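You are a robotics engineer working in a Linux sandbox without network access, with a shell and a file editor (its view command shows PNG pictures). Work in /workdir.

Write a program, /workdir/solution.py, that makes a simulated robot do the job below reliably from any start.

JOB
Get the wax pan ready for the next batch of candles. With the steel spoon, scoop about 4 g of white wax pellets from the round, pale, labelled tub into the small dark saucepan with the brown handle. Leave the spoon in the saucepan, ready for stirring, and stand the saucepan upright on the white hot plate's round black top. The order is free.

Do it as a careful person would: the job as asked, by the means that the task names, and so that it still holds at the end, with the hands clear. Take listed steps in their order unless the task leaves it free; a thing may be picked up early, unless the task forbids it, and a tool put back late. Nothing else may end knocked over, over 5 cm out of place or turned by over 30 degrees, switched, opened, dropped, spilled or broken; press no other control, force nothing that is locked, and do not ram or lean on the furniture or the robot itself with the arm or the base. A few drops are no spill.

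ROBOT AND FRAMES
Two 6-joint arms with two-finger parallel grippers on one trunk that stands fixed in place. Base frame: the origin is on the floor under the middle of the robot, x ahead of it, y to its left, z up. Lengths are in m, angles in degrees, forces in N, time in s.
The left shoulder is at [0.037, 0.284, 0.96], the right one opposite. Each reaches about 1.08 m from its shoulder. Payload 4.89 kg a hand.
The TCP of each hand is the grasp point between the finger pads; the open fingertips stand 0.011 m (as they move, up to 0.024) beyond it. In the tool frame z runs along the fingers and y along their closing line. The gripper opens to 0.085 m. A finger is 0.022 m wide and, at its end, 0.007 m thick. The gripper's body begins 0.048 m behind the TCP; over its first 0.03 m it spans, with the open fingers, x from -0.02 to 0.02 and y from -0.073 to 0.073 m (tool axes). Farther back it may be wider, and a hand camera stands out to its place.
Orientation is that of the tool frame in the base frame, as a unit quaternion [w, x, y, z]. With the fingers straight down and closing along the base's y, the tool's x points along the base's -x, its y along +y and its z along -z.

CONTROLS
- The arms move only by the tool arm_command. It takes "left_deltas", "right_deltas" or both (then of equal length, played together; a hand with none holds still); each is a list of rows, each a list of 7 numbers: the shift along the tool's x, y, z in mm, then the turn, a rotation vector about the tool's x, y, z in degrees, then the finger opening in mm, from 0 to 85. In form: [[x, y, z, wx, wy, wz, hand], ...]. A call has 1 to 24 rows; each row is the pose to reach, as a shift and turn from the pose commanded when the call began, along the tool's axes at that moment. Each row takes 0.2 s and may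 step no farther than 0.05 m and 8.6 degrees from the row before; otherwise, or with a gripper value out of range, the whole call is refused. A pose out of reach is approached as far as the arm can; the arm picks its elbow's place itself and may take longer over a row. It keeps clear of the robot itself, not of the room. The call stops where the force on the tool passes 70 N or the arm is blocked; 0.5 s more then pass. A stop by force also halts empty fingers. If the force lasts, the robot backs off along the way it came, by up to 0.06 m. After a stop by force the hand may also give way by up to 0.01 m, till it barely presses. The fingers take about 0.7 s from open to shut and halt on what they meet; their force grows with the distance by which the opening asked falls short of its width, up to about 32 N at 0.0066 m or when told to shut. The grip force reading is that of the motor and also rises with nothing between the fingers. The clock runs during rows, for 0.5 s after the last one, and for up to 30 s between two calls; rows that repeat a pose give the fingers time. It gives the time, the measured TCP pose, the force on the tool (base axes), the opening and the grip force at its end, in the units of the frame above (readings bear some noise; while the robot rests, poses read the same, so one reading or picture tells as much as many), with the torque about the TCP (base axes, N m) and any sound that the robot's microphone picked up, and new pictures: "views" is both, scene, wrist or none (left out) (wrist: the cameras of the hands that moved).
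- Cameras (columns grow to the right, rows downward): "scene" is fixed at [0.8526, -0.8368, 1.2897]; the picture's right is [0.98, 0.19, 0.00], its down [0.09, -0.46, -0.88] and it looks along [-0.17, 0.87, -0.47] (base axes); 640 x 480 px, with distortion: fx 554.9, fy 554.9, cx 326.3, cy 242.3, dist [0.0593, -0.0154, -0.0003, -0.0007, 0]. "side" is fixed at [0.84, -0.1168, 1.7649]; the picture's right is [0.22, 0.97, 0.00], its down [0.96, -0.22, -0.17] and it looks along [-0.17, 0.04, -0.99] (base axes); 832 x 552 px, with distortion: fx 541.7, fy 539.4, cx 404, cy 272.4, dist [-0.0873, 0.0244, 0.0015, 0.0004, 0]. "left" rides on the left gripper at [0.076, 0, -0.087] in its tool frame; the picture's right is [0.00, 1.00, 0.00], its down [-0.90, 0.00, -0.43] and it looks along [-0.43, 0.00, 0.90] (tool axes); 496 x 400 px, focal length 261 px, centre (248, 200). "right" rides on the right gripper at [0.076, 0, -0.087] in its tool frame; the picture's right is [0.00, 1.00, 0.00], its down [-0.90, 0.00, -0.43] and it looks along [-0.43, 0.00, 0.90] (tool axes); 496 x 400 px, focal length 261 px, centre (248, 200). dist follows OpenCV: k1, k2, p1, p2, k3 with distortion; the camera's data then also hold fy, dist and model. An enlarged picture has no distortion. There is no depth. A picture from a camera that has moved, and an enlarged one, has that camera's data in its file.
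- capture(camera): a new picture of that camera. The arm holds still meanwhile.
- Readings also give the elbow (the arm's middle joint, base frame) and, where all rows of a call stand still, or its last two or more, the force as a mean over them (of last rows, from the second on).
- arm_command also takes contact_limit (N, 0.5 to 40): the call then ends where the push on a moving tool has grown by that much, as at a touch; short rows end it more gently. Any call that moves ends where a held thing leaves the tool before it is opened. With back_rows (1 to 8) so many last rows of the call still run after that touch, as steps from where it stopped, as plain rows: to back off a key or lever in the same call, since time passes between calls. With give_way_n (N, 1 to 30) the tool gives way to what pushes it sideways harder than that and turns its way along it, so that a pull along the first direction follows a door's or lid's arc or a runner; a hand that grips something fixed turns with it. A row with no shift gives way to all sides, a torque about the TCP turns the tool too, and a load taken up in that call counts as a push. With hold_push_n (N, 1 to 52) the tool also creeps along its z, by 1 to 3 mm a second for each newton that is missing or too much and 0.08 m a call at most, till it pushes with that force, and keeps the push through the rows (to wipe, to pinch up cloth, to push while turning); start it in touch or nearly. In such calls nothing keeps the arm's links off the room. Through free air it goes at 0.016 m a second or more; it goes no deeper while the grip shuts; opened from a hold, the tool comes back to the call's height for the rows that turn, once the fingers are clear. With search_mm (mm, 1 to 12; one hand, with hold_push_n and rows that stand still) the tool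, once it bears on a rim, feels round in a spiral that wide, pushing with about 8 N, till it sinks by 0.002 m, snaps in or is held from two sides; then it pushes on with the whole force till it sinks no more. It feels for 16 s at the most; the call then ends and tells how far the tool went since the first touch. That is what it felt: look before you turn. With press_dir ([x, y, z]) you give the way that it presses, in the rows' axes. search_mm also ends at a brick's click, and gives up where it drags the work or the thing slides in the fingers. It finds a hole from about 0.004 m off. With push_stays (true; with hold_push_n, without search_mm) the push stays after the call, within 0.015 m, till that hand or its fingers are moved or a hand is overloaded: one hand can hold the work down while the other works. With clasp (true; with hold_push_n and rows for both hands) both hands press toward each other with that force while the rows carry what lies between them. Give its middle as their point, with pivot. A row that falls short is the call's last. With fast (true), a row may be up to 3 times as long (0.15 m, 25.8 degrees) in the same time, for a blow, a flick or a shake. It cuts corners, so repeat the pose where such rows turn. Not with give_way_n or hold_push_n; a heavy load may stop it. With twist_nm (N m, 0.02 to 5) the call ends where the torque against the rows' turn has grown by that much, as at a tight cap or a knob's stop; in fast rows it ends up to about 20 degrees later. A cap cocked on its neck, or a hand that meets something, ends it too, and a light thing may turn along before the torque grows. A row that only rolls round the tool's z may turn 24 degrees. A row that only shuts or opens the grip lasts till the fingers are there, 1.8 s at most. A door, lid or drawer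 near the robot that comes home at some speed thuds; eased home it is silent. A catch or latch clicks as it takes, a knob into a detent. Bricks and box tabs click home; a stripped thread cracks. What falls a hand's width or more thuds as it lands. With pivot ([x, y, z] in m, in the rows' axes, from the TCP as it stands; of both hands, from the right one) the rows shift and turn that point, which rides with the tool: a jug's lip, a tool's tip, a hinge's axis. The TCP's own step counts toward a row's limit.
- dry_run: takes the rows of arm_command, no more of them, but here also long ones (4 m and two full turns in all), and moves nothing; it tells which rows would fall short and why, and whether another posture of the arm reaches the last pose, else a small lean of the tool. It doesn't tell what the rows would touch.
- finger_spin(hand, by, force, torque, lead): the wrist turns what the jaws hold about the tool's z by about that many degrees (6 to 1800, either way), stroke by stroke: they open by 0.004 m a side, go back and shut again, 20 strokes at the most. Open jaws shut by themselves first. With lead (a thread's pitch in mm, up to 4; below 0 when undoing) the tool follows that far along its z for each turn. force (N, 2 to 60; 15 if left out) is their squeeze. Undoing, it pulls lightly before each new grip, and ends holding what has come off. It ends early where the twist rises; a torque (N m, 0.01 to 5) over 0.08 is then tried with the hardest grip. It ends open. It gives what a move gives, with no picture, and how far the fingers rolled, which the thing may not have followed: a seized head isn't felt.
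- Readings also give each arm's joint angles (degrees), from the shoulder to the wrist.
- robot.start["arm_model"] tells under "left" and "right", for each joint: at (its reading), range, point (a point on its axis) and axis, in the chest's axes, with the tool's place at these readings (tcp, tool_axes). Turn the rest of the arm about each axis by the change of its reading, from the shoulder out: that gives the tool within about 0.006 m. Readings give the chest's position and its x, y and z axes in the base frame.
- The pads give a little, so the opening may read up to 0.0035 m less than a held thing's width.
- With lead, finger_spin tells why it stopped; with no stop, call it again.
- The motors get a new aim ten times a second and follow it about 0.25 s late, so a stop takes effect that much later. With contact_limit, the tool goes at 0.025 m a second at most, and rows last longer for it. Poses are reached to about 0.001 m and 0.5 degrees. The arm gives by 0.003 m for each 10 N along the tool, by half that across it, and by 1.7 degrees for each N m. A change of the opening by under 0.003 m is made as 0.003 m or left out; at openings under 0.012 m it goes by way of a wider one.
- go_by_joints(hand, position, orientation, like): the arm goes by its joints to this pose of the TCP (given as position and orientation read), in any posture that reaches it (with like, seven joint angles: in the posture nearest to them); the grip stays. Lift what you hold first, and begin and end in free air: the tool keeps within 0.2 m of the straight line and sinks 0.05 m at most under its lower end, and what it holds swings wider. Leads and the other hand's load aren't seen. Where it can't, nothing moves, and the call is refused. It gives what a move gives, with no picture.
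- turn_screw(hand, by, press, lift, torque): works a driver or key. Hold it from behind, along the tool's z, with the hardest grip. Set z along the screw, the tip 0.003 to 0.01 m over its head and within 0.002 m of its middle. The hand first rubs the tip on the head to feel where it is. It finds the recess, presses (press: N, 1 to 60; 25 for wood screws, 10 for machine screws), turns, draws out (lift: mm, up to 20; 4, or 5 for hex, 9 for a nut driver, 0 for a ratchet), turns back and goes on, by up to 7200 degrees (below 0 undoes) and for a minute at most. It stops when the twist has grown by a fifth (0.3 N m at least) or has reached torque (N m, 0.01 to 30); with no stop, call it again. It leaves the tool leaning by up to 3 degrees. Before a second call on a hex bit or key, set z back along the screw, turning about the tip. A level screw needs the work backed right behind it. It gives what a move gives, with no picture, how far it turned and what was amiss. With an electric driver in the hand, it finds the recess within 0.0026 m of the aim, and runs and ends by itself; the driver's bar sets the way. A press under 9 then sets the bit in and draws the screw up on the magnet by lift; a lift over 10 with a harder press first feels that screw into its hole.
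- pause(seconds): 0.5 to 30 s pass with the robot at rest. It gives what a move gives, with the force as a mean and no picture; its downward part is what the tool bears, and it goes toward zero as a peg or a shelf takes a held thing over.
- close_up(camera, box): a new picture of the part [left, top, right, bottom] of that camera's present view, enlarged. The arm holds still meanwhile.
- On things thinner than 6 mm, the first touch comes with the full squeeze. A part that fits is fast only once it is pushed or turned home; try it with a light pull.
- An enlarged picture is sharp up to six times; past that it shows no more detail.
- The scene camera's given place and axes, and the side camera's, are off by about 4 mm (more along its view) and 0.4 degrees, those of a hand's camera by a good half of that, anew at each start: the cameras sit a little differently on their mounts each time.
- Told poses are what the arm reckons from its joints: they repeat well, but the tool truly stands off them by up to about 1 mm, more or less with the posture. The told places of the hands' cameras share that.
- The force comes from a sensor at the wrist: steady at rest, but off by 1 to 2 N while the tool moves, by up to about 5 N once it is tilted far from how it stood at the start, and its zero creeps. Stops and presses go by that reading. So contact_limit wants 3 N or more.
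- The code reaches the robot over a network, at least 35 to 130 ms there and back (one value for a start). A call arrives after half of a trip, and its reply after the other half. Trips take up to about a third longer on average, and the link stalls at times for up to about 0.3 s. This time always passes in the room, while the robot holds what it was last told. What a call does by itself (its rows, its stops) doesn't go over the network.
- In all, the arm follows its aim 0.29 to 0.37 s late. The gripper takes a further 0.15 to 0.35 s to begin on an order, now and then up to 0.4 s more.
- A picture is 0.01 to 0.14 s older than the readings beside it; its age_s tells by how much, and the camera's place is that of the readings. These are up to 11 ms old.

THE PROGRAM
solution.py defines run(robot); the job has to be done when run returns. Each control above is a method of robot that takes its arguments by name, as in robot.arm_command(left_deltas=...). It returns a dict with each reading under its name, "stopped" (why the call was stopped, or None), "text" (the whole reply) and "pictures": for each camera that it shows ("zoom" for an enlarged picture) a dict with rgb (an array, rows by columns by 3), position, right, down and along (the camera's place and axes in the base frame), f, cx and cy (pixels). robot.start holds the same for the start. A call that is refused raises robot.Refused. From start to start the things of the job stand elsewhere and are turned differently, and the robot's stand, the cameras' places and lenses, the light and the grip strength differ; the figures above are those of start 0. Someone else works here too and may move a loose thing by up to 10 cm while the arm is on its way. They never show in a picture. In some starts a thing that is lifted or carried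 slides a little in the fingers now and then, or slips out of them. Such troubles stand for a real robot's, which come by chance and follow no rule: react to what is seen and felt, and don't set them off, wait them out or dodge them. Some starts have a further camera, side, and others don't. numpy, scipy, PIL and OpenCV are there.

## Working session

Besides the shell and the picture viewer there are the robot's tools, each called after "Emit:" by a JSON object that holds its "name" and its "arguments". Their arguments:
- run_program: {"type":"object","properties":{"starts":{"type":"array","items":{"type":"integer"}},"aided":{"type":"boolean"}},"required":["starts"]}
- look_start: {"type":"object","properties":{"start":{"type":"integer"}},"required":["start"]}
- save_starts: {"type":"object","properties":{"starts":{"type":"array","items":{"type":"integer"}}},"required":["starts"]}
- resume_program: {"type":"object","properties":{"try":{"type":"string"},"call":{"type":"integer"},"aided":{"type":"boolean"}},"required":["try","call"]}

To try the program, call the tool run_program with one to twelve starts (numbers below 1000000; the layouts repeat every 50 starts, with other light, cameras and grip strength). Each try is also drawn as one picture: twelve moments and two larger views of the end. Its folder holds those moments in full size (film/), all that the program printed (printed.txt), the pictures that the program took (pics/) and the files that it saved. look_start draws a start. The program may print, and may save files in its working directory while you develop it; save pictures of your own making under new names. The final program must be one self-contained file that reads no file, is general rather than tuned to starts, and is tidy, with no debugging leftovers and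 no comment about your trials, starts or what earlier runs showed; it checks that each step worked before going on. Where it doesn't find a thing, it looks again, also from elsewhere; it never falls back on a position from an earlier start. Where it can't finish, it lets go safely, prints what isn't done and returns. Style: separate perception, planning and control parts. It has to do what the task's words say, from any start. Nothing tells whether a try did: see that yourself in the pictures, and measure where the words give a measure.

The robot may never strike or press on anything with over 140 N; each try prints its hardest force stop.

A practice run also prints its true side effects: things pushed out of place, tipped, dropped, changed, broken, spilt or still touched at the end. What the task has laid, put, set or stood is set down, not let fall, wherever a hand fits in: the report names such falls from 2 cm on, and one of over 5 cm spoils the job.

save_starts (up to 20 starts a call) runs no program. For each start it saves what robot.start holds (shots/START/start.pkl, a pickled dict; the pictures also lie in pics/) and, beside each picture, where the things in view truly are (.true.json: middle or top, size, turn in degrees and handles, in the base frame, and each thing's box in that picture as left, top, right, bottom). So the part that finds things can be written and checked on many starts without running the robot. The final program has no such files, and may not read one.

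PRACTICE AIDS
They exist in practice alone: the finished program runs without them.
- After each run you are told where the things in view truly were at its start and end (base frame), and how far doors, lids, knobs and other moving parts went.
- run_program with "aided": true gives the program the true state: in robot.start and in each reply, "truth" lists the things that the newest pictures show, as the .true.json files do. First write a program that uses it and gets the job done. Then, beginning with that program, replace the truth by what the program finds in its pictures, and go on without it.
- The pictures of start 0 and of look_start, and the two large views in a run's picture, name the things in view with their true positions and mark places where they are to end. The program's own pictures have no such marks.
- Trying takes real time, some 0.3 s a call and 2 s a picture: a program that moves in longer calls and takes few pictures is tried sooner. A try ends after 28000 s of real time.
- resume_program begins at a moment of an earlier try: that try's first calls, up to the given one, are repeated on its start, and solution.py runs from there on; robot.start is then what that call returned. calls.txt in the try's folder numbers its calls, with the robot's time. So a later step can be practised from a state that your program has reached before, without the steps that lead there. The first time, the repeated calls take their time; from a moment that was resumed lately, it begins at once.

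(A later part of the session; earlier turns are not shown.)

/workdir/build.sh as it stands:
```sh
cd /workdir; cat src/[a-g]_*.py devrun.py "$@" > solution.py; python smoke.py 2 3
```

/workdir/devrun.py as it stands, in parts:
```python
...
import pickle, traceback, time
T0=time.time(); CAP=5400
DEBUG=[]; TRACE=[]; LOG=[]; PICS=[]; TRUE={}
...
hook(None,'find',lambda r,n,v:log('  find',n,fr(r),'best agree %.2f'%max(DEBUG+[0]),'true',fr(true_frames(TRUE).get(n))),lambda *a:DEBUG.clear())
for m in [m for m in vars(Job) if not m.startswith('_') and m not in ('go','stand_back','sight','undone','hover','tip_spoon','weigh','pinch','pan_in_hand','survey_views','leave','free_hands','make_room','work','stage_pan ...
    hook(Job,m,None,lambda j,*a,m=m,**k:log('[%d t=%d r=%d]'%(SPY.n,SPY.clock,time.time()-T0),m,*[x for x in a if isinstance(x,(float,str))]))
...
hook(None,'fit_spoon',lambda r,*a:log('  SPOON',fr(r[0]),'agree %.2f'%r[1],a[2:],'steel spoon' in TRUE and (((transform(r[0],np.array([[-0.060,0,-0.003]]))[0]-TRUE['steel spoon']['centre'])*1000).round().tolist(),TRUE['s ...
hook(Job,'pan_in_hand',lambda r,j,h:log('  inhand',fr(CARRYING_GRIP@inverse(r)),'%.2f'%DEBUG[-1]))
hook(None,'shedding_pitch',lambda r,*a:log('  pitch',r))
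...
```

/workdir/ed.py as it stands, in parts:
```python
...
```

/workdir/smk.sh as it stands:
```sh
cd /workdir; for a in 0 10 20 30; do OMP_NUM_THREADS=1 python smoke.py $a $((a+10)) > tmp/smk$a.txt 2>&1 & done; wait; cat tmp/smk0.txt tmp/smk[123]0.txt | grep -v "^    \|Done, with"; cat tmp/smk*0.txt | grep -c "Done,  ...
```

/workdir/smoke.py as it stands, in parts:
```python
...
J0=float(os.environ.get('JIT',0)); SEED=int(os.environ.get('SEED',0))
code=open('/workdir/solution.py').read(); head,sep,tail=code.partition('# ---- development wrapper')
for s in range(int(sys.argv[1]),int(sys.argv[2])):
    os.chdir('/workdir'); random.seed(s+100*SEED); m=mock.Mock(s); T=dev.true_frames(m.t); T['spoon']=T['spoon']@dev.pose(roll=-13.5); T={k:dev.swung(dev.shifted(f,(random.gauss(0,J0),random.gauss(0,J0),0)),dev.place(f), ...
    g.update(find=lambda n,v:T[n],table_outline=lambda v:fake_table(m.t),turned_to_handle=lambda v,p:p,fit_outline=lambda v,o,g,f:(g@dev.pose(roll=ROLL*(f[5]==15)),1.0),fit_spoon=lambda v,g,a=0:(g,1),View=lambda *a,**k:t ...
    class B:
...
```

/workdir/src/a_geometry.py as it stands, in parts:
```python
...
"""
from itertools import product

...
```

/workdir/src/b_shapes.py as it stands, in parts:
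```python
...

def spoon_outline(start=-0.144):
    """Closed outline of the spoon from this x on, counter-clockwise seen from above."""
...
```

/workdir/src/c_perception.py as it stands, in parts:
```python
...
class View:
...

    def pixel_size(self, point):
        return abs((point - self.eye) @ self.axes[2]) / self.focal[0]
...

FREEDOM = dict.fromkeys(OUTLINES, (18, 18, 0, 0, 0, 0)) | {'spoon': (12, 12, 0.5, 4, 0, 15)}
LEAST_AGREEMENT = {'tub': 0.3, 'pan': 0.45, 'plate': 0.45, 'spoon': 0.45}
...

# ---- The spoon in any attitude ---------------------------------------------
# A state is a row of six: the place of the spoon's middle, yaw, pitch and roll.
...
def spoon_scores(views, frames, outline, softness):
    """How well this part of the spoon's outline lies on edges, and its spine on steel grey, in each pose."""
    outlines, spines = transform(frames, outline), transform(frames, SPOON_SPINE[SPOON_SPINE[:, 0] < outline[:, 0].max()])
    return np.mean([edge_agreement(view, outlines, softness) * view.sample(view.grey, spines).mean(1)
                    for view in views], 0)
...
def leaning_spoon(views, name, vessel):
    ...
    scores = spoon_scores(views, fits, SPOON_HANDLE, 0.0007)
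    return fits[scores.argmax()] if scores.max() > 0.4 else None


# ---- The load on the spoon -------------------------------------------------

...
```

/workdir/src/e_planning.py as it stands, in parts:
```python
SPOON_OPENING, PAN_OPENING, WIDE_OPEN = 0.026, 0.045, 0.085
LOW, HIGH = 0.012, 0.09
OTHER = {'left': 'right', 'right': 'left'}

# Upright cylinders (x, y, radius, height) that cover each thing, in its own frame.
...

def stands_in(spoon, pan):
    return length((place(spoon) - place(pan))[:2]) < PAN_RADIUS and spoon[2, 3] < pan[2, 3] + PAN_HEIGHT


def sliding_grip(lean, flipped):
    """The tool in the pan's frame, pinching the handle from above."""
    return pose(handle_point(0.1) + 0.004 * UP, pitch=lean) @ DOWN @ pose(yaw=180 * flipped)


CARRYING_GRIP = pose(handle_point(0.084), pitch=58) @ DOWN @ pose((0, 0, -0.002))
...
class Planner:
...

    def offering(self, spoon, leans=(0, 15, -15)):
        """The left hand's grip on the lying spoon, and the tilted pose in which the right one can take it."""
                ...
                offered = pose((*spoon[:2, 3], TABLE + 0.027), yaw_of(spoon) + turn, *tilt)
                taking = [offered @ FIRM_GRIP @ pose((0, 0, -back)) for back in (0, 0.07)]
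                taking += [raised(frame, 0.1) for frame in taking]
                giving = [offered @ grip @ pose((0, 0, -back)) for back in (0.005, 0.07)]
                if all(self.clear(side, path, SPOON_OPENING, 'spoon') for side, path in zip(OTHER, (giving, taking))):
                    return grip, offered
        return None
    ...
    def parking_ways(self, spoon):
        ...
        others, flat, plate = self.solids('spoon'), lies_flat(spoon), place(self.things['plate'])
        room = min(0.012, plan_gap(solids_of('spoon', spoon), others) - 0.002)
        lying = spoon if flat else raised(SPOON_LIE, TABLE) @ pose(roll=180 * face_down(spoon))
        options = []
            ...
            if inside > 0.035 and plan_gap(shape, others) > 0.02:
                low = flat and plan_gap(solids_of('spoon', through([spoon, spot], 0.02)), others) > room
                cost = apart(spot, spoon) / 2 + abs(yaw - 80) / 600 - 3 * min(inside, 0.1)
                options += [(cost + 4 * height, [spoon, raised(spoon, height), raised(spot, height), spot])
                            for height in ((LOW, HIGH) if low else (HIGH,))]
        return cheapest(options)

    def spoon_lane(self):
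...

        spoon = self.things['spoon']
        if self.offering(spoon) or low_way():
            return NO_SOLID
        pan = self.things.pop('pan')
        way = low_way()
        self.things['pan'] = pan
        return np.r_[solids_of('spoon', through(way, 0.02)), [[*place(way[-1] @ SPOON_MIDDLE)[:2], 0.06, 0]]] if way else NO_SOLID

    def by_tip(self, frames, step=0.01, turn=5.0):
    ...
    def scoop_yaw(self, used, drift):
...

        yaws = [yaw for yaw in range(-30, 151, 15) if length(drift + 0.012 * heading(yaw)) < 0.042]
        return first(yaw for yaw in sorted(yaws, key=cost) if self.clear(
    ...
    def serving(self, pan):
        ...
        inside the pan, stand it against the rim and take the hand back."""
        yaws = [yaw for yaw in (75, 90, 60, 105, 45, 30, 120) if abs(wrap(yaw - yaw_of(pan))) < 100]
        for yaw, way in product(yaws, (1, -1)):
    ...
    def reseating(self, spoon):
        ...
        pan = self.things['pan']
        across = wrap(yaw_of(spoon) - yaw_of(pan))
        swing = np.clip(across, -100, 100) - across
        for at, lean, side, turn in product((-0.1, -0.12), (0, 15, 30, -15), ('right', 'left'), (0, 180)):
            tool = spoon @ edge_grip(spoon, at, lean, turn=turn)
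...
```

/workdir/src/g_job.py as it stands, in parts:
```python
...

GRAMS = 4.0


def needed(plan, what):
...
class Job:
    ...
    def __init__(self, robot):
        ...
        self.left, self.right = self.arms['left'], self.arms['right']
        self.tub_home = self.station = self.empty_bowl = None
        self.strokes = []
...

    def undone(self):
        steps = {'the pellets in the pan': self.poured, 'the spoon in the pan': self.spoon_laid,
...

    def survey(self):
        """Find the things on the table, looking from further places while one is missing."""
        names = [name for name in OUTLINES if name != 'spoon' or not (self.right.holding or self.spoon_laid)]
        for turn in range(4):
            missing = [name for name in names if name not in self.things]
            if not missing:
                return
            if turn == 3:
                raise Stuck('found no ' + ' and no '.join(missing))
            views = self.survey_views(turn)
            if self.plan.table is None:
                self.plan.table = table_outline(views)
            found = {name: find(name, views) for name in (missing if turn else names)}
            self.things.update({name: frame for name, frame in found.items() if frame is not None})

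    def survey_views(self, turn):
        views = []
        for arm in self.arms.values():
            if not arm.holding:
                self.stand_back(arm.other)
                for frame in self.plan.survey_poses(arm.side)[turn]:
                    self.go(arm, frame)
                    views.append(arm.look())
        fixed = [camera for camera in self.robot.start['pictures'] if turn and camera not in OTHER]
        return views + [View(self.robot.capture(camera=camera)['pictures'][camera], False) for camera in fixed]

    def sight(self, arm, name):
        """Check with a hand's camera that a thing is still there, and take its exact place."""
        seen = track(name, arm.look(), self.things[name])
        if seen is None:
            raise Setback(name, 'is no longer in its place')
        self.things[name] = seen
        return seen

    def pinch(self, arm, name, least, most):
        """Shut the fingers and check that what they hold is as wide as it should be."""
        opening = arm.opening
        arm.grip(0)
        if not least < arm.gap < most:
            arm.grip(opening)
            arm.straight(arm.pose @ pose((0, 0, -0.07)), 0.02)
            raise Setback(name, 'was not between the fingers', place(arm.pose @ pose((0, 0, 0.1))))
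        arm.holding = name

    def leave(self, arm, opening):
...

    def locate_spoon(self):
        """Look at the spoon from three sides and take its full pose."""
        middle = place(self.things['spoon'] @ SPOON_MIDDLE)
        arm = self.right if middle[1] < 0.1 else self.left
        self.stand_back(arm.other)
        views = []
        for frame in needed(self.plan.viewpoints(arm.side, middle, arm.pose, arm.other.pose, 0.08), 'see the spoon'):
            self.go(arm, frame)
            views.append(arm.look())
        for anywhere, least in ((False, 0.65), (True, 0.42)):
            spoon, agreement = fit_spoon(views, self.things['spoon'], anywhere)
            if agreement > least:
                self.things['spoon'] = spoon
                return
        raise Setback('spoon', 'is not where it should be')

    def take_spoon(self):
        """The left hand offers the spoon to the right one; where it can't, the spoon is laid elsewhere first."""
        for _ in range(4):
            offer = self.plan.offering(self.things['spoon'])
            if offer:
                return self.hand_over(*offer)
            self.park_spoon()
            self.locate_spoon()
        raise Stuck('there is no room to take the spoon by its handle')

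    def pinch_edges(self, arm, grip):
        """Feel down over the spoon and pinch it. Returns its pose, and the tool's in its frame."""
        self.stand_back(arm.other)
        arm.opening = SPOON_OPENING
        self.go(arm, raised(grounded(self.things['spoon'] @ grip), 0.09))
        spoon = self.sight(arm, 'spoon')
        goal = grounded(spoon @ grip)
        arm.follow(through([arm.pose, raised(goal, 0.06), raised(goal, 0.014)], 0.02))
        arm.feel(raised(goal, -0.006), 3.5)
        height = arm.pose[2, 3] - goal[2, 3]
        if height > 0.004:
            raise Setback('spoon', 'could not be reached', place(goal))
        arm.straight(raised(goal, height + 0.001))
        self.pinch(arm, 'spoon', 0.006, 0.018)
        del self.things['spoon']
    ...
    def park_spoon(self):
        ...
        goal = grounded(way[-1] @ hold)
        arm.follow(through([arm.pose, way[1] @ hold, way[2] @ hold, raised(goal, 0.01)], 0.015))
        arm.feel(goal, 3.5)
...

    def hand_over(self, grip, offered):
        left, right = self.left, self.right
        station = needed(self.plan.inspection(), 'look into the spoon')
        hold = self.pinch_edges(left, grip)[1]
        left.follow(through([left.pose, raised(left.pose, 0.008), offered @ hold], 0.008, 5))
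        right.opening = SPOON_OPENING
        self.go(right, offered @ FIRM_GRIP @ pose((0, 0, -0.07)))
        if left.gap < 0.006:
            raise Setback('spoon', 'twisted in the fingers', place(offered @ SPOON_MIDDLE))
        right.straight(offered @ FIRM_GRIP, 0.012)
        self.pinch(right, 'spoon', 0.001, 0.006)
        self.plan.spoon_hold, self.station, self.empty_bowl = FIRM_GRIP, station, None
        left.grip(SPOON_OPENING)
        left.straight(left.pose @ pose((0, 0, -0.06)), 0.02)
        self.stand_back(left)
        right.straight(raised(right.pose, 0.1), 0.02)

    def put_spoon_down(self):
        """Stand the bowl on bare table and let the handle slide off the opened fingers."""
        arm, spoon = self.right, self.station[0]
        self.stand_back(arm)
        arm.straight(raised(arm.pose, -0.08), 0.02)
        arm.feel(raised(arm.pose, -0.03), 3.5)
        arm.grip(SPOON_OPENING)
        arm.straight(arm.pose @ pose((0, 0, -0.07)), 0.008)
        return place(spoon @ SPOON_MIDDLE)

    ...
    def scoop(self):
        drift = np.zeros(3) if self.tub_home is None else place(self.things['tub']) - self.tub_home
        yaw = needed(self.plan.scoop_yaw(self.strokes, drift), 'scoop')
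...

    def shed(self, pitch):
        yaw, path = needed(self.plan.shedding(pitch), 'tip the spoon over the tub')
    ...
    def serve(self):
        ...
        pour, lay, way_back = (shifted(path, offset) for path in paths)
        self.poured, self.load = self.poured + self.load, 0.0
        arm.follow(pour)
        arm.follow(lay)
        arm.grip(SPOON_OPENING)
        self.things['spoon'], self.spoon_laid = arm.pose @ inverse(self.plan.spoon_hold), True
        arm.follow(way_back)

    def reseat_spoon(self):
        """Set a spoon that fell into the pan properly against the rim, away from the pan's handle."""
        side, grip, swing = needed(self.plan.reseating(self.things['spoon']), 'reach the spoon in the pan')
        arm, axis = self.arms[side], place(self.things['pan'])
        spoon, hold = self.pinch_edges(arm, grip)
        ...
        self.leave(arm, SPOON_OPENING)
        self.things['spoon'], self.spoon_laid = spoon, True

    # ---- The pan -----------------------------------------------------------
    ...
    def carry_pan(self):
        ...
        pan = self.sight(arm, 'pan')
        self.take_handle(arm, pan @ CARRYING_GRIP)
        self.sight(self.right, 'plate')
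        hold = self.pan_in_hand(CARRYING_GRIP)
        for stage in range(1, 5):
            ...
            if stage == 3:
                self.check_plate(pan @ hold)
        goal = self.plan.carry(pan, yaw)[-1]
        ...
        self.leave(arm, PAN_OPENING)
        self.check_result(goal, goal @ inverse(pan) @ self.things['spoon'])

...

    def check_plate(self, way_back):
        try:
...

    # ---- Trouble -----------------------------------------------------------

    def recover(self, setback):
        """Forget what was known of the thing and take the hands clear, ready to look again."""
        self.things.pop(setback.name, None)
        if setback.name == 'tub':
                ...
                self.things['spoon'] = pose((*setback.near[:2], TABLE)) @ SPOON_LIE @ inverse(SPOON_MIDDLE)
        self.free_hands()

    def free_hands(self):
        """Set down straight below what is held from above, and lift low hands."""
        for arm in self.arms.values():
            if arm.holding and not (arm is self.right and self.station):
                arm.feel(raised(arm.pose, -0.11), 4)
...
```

```bash
cd /workdir && cat > tmp/e.py <<'E'
import sys; sys.path.insert(0,'/workdir')
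from ed import edit
edit('src/a_geometry.py',[("from itertools import product","from copy import copy\nfrom itertools import product")])
edit('src/b_shapes.py',[("def spoon_outline(",'''def lying_at(spot):
    """The pose of a spoon that lies on the table with its middle under a spot."""
    return pose((*spot[:2], TABLE)) @ SPOON_LIE @ inverse(SPOON_MIDDLE)


def spoon_outline(''')])
edit('src/c_perception.py',[
("    def pixel_size(",'''    def lowered(self, by):
        """The same view, in which things that stand this high up seem to be on the table."""
        view = copy(self)
        view.eye = self.eye - by * UP
        return view

    def pixel_size('''),
("FREEDOM = dict.fromkeys(OUTLINES, (18, 18, 0, 0, 0, 0)) | {'spoon': (12, 12, 0.5, 4, 0, 15)}",
 "FREEDOM = {'tub': (24, 24, 0, 0, 0, 0), 'pan': (18, 18, 0, 0, 0, 0), 'plate': (18, 18, 0, 0, 0, 0),\n           'spoon': (12, 12, 0.5, 4, 0, 15)}"),
("# ---- The spoon in any attitude",'''def pan_on_plate(views, plate):
    """The pan's pose if it stands somewhere on the hot plate; else None."""
    pan = find('pan', [view.lowered(PLATE_HEIGHT) for view in views])
    return raised(pan, PLATE_HEIGHT) if pan is not None and apart(pan, plate) < 0.09 else None


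# ---- The spoon in any attitude'''),
("scores.max() > 0.4 ","scores.max() > 0.47 "),
("    outlines, spines = transform(frames, outline), transform(frames, SPOON_SPINE[SPOON_SPINE[:, 0] < outline[:, 0].max()])\n",
 "    spine = SPOON_SPINE[SPOON_SPINE[:, 0] < outline[:, 0].max()]\n    outlines, spines = transform(frames, outline), transform(frames, spine)\n"),
("# ---- The load on the spoon",'''def spoon_pose(views, guess, things):
    """The spoon's full pose: about as guessed, leaning in the tub or the pan, or fallen nearby; else None."""
    spoon, agreement = fit_spoon(views, guess)
    if agreement > 0.65:
        return spoon
    for name in RIMS:
        spoon = leaning_spoon(views, name, things[name])
        if spoon is not None:
            return spoon
    spoon, agreement = fit_spoon(views, guess, anywhere=True)
    return spoon if agreement > 0.42 else None


# ---- The load on the spoon''')])
edit('src/e_planning.py',[
("def stands_in(spoon, pan):\n    return length((place(spoon) - place(pan))[:2]) < PAN_RADIUS and spoon[2, 3] < pan[2, 3] + PAN_HEIGHT\n",
'''def stands_in(spoon, pan):
    return length((place(spoon) - place(pan))[:2]) < PAN_RADIUS and spoon[2, 3] < pan[2, 3] + PAN_HEIGHT


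def swing_clear(yaw, pan):
    """How far a spoon in the pan has to be swung from this direction to leave room at the pan's handle."""
    across = wrap(yaw - yaw_of(pan))
    return np.clip(across, -100, 100) - across
'''),
("if abs(wrap(yaw - yaw_of(pan))) < 100]","if not swing_clear(yaw, pan)]"),
("        across = wrap(yaw_of(spoon) - yaw_of(pan))\n        swing = np.clip(across, -100, 100) - across\n","        swing = swing_clear(yaw_of(spoon), pan)\n"),
("    def offering(",'''    def can_take(self, spoon):
        """Whether the right hand can take the faces of the handle, and lift the spoon, from this pose."""
        path = [spoon @ FIRM_GRIP @ pose((0, 0, -back)) for back in (0, 0.07)]
        return self.clear('right', [*path, *raised(path, 0.1)], SPOON_OPENING, 'spoon', margin=0.005)

    def offering('''),
(("                taking = [offered","                    return grip, offered"),'''                giving = [offered @ grip @ pose((0, 0, -back)) for back in (0.005, 0.07)]
                if self.clear('left', giving, SPOON_OPENING, 'spoon') and self.can_take(offered):
'''),
(("        room = min(0.012, plan_gap(solids_of('spoon', spoon), others) - 0.002)\n","        lying = spoon if flat"),'''
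        def room(frames):
            return min(0.014, plan_gap(solids_of('spoon', frames), others))

        freed = max([spoon] + [shifted(spoon, 0.025 * heading(way)) for way in range(0, 360, 30)], key=room)
'''),
(("                low = flat and plan_gap","        return cheapest(options)"),'''                cost = apart(spot, spoon) / 2 + abs(yaw - 80) / 600 - 3 * min(inside, 0.1)
                options.append((cost + 0.3, [spoon, *raised([spoon, spot], HIGH), spot]))
                if flat and room(through([freed, spot], 0.02)) > room(freed) - 0.003:
                    options.append((cost, [spoon, *raised([spoon, freed, spot], LOW), spot]))
'''),
("        return np.r_[solids_of('spoon', through(way, 0.02)), [[*place(way[-1] @ SPOON_MIDDLE)[:2], 0.06, 0]]] if way else NO_SOLID\n",
"        if way is None:\n            return NO_SOLID\n        return np.r_[solids_of('spoon', through(way, 0.02)), [[*place(way[-1] @ SPOON_MIDDLE)[:2], 0.06, 0]]]\n"),
("length(drift + 0.012 * heading(yaw)) < 0.042","length(drift + DRAG * heading(yaw)) < 0.042"),
("LOW, HIGH = 0.012, 0.09\n","LOW, HIGH = 0.012, 0.09\nDRAG = 0.014  # a stroke pulls the tub along by up to this much\n"),
])
edit('src/g_job.py',[
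(("        self.tub_home = self.station","    def undone("),'''        self.last_seen = self.station = self.empty_bowl = None
        self.strokes, self.drift = [], np.zeros(3)
        self.load = self.poured = self.steepest = 0.0
        self.pan_staged = self.spoon_laid = self.spoon_checked = self.pan_placed = False

    def work(self):
        self.survey()
        if not (self.spoon_laid or self.right.holding):
            self.locate_spoon()
            if (self.poured or self.load) and stands_in(self.things['spoon'], self.things['pan']):
                self.reseat_spoon()
            else:
                self.make_room()
                self.take_spoon()
        if not self.poured:
            self.dose()
        if not self.spoon_laid:
            self.serve()
        self.carry_pan()

'''),
(("    def survey(self):","    def sight("),'''    def survey(self):
        """Find the things on the table, looking from further places while one is missing."""
        names = [name for name in OUTLINES if name != 'spoon' or not (self.right.holding or self.spoon_laid)]
        missing = [name for name in names if name not in self.things]
        for views in self.searches() if missing else ():
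            if self.plan.table is None:
                self.plan.table = table_outline(views)
            for name in missing[:]:
                frame = find(name, views)
                if frame is None and name == 'pan' and self.spoon_laid:
                    frame = pan_on_plate(views, self.things['plate'])
                if frame is not None:
                    self.things[name] = frame
                    missing.remove(name)
            if not missing:
                break
        if set(missing) - {'spoon'}:
            raise Stuck('found no ' + ' and no '.join(missing))

    def searches(self):
        """Sets of views: of the spot where a thing went missing, then of the whole table from ever new places."""
        if self.last_seen is not None:
            yield self.look_down_on(self.last_seen)
        fixed = [camera for camera in self.robot.start['pictures'] if camera not in OTHER]
        for turn in range(3):
            views = []
            for arm in self.arms.values():
                if not arm.holding:
                    self.stand_back(arm.other)
                    views += self.look_from(arm, self.plan.survey_poses(arm.side)[turn])
            for camera in fixed if turn else ():
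                views.append(View(self.robot.capture(camera=camera)['pictures'][camera], on_hand=False))
            yield views

    def look_from(self, arm, frames):
        views = []
        for frame in frames:
            self.go(arm, frame)
            views.append(arm.look())
        return views

    def look_down_on(self, spot):
        """Views of a spot from three sides, by a free hand."""
        arm = self.left if spot[1] > 0.1 or self.right.holding else self.right
        self.stand_back(arm.other)
        frames = self.plan.viewpoints(arm.side, spot, arm.pose, arm.other.pose, 0.08)
        return self.look_from(arm, needed(frames, 'look at the table'))

'''),
(("    def locate_spoon(self):","    def pinch_edges("),'''    def locate_spoon(self):
        """Take the spoon's full pose where it was last seen or, if it was seen nowhere, at the tub or the pan."""
        known = 'spoon' in self.things
        for guess in [self.things['spoon']] if known else [lying_at(place(self.things[name])) for name in RIMS]:
            views = self.look_down_on(place(guess @ SPOON_MIDDLE))
            for name in RIMS:
                seen = find(name, views[1:2])
                if seen is not None and apart(seen, self.things[name]) < 0.13:
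                    self.things[name] = seen
            spoon = spoon_pose(views, guess, self.things)
            if spoon is not None and self.plan.on_table(place(spoon @ SPOON_MIDDLE)) > 0.01:
                self.things['spoon'] = spoon
                return
        raise Setback('spoon', 'is not where it should be') if known else Stuck('found no spoon')

    def take_spoon(self):
        """The right hand takes the handle, offered by the left one unless it stands free.

        Where there is no room for that, the spoon is laid elsewhere first.
        """
        self.load = self.steepest = 0.0
        for _ in range(4):
            spoon = self.things['spoon']
            if self.plan.can_take(spoon):
                self.stand_back(self.left)
                self.take_faces(spoon)
                self.load = 0.0 if self.poured else GRAMS
                return
            offer = self.plan.offering(spoon)
            if offer:
                self.hand_over(*offer)
                return
            self.park_spoon()
            self.locate_spoon()
        raise Stuck('there is no room to take the spoon by its handle')

'''),
("        spoon = self.sight(arm, 'spoon')\n        goal = grounded(spoon @ grip)","        if lies_flat(spoon) and place(grip)[0] > -0.09:\n            spoon = self.sight(arm, 'spoon')\n        goal = grounded(spoon @ grip)"),
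("        self.stand_back(arm.other)\n        arm.opening = SPOON_OPENING\n        self.go(arm, raised(grounded(self.things['spoon'] @ grip), 0.09))",
 "        spoon = self.things['spoon']\n        self.stand_back(arm.other)\n        arm.opening = SPOON_OPENING\n        self.go(arm, raised(grounded(spoon @ grip), 0.09))"),
("through([arm.pose, way[1] @ hold, way[2] @ hold, raised(goal, 0.01)], 0.015)","through([arm.pose, *(way[1:-1] @ hold), raised(goal, 0.01)], 0.015)"),
(("    def hand_over(self","    def put_spoon_down("),'''    def hand_over(self, grip, offered):
        arm = self.left
        hold = self.pinch_edges(arm, grip)[1]
        arm.follow(through([arm.pose, raised(arm.pose, 0.008), offered @ hold], 0.008, 5))
        self.station = self.empty_bowl = None
        self.take_faces(offered)

    def take_faces(self, spoon):
        """The right hand takes the handle's flat faces from behind, the left one lets go, and the spoon is lifted."""
        left, right = self.left, self.right
        self.plan.spoon_hold = FIRM_GRIP
        self.station = self.station or needed(self.plan.inspection(), 'look into the spoon')
        right.opening = SPOON_OPENING
        self.go(right, spoon @ FIRM_GRIP @ pose((0, 0, -0.07)))
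        if left.holding and left.gap < THIN:
            raise Setback('spoon', 'twisted in the fingers', place(spoon @ SPOON_MIDDLE))
        right.straight(spoon @ FIRM_GRIP, 0.012)
        self.pinch(right, 'spoon', 0.001, THIN)
        self.things.pop('spoon', None)
        if left.holding:
            left.grip(SPOON_OPENING)
            left.straight(left.pose @ pose((0, 0, -0.06)), 0.02)
            self.stand_back(left)
        right.straight(raised(right.pose, 0.1), 0.015)

'''),
("self.pinch(arm, 'spoon', 0.006, 0.018)","self.pinch(arm, 'spoon', THIN, 0.018)"),
("GRAMS = 4.0\n","GRAMS = 4.0\nTHIN = 0.006  # the spoon's handle is thinner than this, and wider\n"),
(("        drift = np.zeros(3) if self.tub_home","    def shed("),'''        drift = self.drift
        yaw = needed(self.plan.scoop_yaw(self.strokes, drift), 'scoop')
        self.hover('tub', yaw)
        self.strokes.append(yaw)
        self.load, self.steepest, self.drift = GRAMS, 0.0, drift + DRAG * heading(yaw)
        for path in self.plan.scoop(yaw):
            self.right.follow(path)
        self.drift = drift + self.hover('tub', yaw)

'''),
(("        side, grip, swing = needed(self.plan.reseating","        arm, axis ="),'''        self.poured, self.load = self.poured + self.load, 0.0
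        self.spoon_laid = self.spoon_checked = True
        plan = self.plan.reseating(self.things['spoon'])
        if plan is None:
            return
        side, grip, swing = plan
'''),
("        self.things['spoon'], self.spoon_laid = spoon, True\n","        self.things['spoon'] = spoon\n"),
("        self.take_handle(arm, pan @ CARRYING_GRIP)\n        self.sight(self.right, 'plate')\n","        self.check_spoon(pan)\n        self.take_handle(arm, pan @ CARRYING_GRIP)\n        self.check_plate(pan)\n"),
("self.check_plate(pan @ hold)","self.check_plate(pan)"),
("self.check_result(goal, goal @ inverse(pan) @ self.things['spoon'])","self.check_result(goal)"),
(("    def check_plate(","    # ---- Trouble"),'''    def check_spoon(self, pan):
        """Before the pan is lifted: the spoon has to lean in it, clear of its handle."""
        if not self.spoon_checked:
            spoon = leaning_spoon([self.left.look()], 'pan', pan)
            if spoon is None or abs(swing_clear(yaw_of(spoon), pan)) > 20:
                raise Setback('spoon', 'does not lean in the pan as it should', place(pan))

    def check_plate(self, pan):
        """See that the hot plate is still there; if not, take the hand back over the pan's old place."""
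        try:
            if apart(pan, self.things['plate']) > 0.13:
                self.sight(self.right, 'plate')
        except Setback:
            back = pan @ CARRYING_GRIP
            self.left.straight(raised(back, self.left.pose[2, 3] - back[2, 3]), 0.015, 4)
            raise

    def check_result(self, pan):
        views = [arm.look() for arm in self.arms.values()]
        if all(track('pan', view, pan) is None for view in views):
            raise Setback('pan', 'does not stand on the hot plate')
        self.pan_placed = True
        self.spoon_laid = any(leaning_spoon([view], 'pan', pan) is not None for view in views)

'''),
(("        self.things.pop(setback.name, None)","        self.free_hands()\n\n    def free_hands"),'''        lost = self.things.pop(setback.name, None)
        self.last_seen = None if lost is None else place(lost)
        self.spoon_checked = False
        if setback.name == 'spoon':
            self.spoon_laid = False
            self.plan.necks.reverse()
            if setback.near is not None:
                self.things['spoon'] = lying_at(setback.near)
'''),
("if arm.holding and not (arm is self.right and self.station):","if arm.holding and (arm is self.left or arm.gap > THIN or arm.pose[2, 2] < -0.9):"),
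])
edit('devrun.py',[("'survey_views',","'searches','look_from','look_down_on',"),("CAP=5400","CAP=9000"),
("hook(Job,'pan_in_hand'","hook(None,'spoon_scores',lambda r,*a:DEBUG.append(r.max()))\nhook(None,'leaning_spoon',lambda r,v,n,*a:log('  LEAN',n,fr(r),'%.2f'%DEBUG[-1]))\nhook(Job,'pan_in_hand'")])
edit('smoke.py',[("g.update(find=lambda n,v:T[n],","g.update(leaning_spoon=lambda v,n,p:p,find=lambda n,v:T[n] if len(v)>1 else None,")])
E
python tmp/e.py; sh build.sh; JIT=0.004 SEED=2 sh smk.sh; cat t_plan.py | head -40
```

```text
2 Done, with about 4.0 g of pellets.
     157 72 sc se
40
from dev import *
def fake_table(t):
    h=t['hot plate ring']; F=pose(h['top'],h['yaw']+90)
    return cv2.convexHull(np.float32(transform(F,np.array([(-.365,-.385,0),(-.365,.8,0),(.2,.8,0),(.2,-.385,0)]))[:,:2]))
if __name__=='__main__':
  for s in eval(sys.argv[1]):
    d,t=load(s); T=true_frames(t); T['spoon']=T['spoon']@pose(roll=-13.5); P=Planner(d,T); P.table=fake_table(t); t0=time.time(); o=[s]; xy=lambda f:'%.2f,%.2f'%tuple(place(f)[:2])
    lane=P.spoon_lane()
    if P.pan_fits(T['pan'],False,0.012,lane): o.append('stay')
    else:
        sl=P.pan_slide(False,None,lane)
        if sl is None: print(s,'NO SLIDE'); continue
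        o.append(xy(sl[2][-1])); T['pan']=sl[2][-1]
    if P.offering(T['spoon']): o.append('direct')
    else:
        r=P.parking(T['spoon']); w=r and r[2]; o+=[w and '%s x%.0f park %s/%d/%s'%(r[0][0],r[1][0,3]*1000,xy(w[-1]),yaw_of(w[-1])+.5,'lo' if w[1][2,3]<.8 else 'HI')]
    del T['spoon']
    ys=[y for y in range(0,181,15) if P.clear('right',[P.over(T['tub'],y),*np.concatenate(P.scoop(y))],0.01,'tub')]
    i=P.inspection()
    o+=[ys and '%d-%d/%d'%(ys[0],ys[-1],len(ys)),[(P.shedding(p) or [None])[0] for p in (55,80)],P.serving(T['pan'])[0],P.carry_yaw(T['pan']),i and xy(i[0]),round(time.time()-t0,1)]
    print(*o)
```

```bash
cd /workdir && cat > tmp/e.py <<'E'
import sys; sys.path.insert(0,'/workdir')
from ed import edit
edit('src/g_job.py',[
("if arm.holding and (arm is self.left or arm.gap > THIN or arm.pose[2, 2] < -0.9):","if arm.holding and not (arm is self.right and self.by_faces):"),
("self.pan_staged = self.spoon_laid = self.spoon_checked","self.pan_staged = self.by_faces = self.spoon_laid = self.spoon_checked"),
("        arm.holding = name\n","        arm.holding, self.by_faces = name, arm.gap < THIN\n"),
("        self.last_seen = None if lost is None else place(lost)\n","        self.last_seen = place(lost) if setback.near is None else setback.near\n"),
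])
E
python tmp/e.py; cat > drops.py <<'E'

# dev only: let go on purpose to exercise the recovery
SCEN={(900,-194):'tubmid',(835,-109):'pour',(829,-201):'plate0',(866,-174):'pourback',(899,-67):'plate4',(866,-12):'station',(901,-230):'hover',(827,-215):'belief'}
STATE={}
def scen():
    t={t['name']:t for t in SPY.r.start['truth']}['steel spoon']['centre']; return None if STATE.get('done') else SCEN.get((round(t[0]*1000),round(t[1]*1000)))
def letgo(arm):
    STATE['done']=1; name=arm.holding; near=place(arm.pose@pose((0,0,0.06))); log('DEVDROP',name)
    arm.grip(0.04); arm.straight(arm.pose@pose((0,0,-0.05)),0.025); raise Setback(name,'was let go on purpose',near)
old_follow=Arm.follow
def follow(arm,path,**o):
    who=[f.name for f in traceback.extract_stack()]; s=scen(); key=(s,who[-2]); STATE[key]=n=STATE.get(key,0)+1
    if s=='tubmid' and who[-2]=='scoop' and n==2: old_follow(arm,path[:-11]); letgo(arm)
    if s=='hover' and who[-2]=='scoop': letgo(arm)
    if s=='pour' and who[-2]=='serve' and n==2: letgo(arm)
    if s=='pourback' and who[-2]=='serve' and n==2: old_follow(arm,path[:10]); letgo(arm)
    if s=='station' and 'weigh' in who and arm.side=='right': old_follow(arm,path); letgo(arm)
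    if s in('plate0','plate4') and who[-3]=='carry_pan' and arm.holding and length(place(path[-1]@inverse(CARRYING_GRIP)-true_frames(TRUE)['plate'])[:2])<0.02:
        old_follow(arm,path if s=='plate0' else path[:-2]); letgo(arm)
    return old_follow(arm,path,**o)
Arm.follow=follow
def mislead(name,by):
    def f(j,*a):
        if scen()=='belief' and not STATE.get(by): STATE[by]=1; j.things[name]=shifted(j.things[name],by)
    return f
hook(Job,'scoop',None,mislead('tub',(0.06,-0.03,0))); hook(Job,'serve',None,mislead('pan',(0.03,-0.06,0))); hook(Job,'take_spoon',None,mislead('spoon',(-0.07,0,0)))
E
sh build.sh drops.py; python t_plan.py "range(40)" | awk '{print $1,$2,$3,$4,$6}' | grep -v "x-44 .*lo\|direct"
```

```text
2 The pan was let go on purpose; looking again.
Done, with about 4.0 g of pellets.
     190 87 sc se
10 0.74,0.04 r x-44 0.74,-0.06/65/HI
15 stay l x-41 0.76,-0.09/115/lo
28 stay r x-44 0.68,-0.06/90/HI
29 0.70,0.28 r x-44 0.82,0.18/90/HI
30 0.68,0.14 r x-44 0.78,0.06/65/HI
31 0.70,0.22 r x-56 0.82,0.15/65/HI
34 stay r x-41 0.76,0.12/65/HI
```

```bash
cd /workdir && cat > tmp/e.py <<'E'
import sys; sys.path.insert(0,'/workdir')
from ed import edit
edit('src/e_planning.py',[
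(("\n        def room(frames):","        lying = spoon if flat"),'''
        def room(*frames):
            return min(0.008, plan_gap(solids_of('spoon', through(frames, 0.02)), others))

        steps = [spoon] + [shifted(spoon, far * heading(way)) for far in (0.02, 0.04) for way in range(0, 360, 30)]
        steps = [step for step in steps if flat and room(spoon, step) >= room(spoon) and room(step) >= 0.008]
'''),
(("                if flat and room(through","        return cheapest(options)"),'''                step = first(step for step in steps if room(step, spot) >= 0.008)
                if step is not None:
                    options.append((cost, [spoon, *raised([spoon, step, spot], LOW), spot]))
'''),
])
E
python tmp/e.py; python t_plan.py "range(40)" > tmp/tp.txt; awk '{print $1,$2,$3,$4,$6,$NF}' tmp/tp.txt| grep -v "x-44 .*lo\|direct"; awk '{print $NF}' tmp/tp.txt | sort -n | tail -4
```

```text
15 stay l x-41 0.76,-0.09/115/lo 0.9
28 stay r x-44 0.68,-0.06/90/HI 0.9
29 0.70,0.28 l x-41 0.80,0.12/115/lo 1.0
30 0.68,0.14 l x-41 0.76,0.09/115/lo 0.7
31 0.70,0.22 r x-56 0.82,0.15/65/HI 1.6
34 stay r x-41 0.76,0.12/65/HI 1.2
1.2
1.4
1.5
1.6
```

```bash
cd /workdir && sh build.sh && JIT=0.004 SEED=3 sh smk.sh && sh build.sh drops.py && python smoke.py 0 14 | grep -v "^   " | cut -c1-90
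```

```text
2 Done, with about 4.0 g of pellets.
     157 72 sc se
40
2 The pan was let go on purpose; looking again.
Done, with about 4.0 g of pellets.
     190 87 sc se
0 The spoon was let go on purpose; looking again.
Stopping: found no way to lay the spoon within reach.
Not done: the pellets in the pan; the spoon in the pan; the pan on the hot plate.
1 The spoon was let go on purpose; looking again.
Done, with about 3.9 g of pellets.
2 The pan was let go on purpose; looking again.
Done, with about 4.0 g of pellets.
3 The spoon was let go on purpose; looking again.
Done, with about 4.3 g of pellets.
4 Done, with about 4.0 g of pellets.
5 The pan was let go on purpose; looking again.
Done, with about 4.1 g of pellets.
6 The spoon was let go on purpose; looking again.
Done, with about 4.3 g of pellets.
7 Done, with about 4.0 g of pellets.
8 Done, with about 4.2 g of pellets.
9 Done, with about 4.2 g of pellets.
10 Done, with about 4.4 g of pellets.
11 Done, with about 3.8 g of pellets.
12 The spoon was let go on purpose; looking again.
Stopping: found no way to lay the spoon within reach.
Not done: the pellets in the pan; the spoon in the pan; the pan on the hot plate.
13 Done, with about 4.0 g of pellets.
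```

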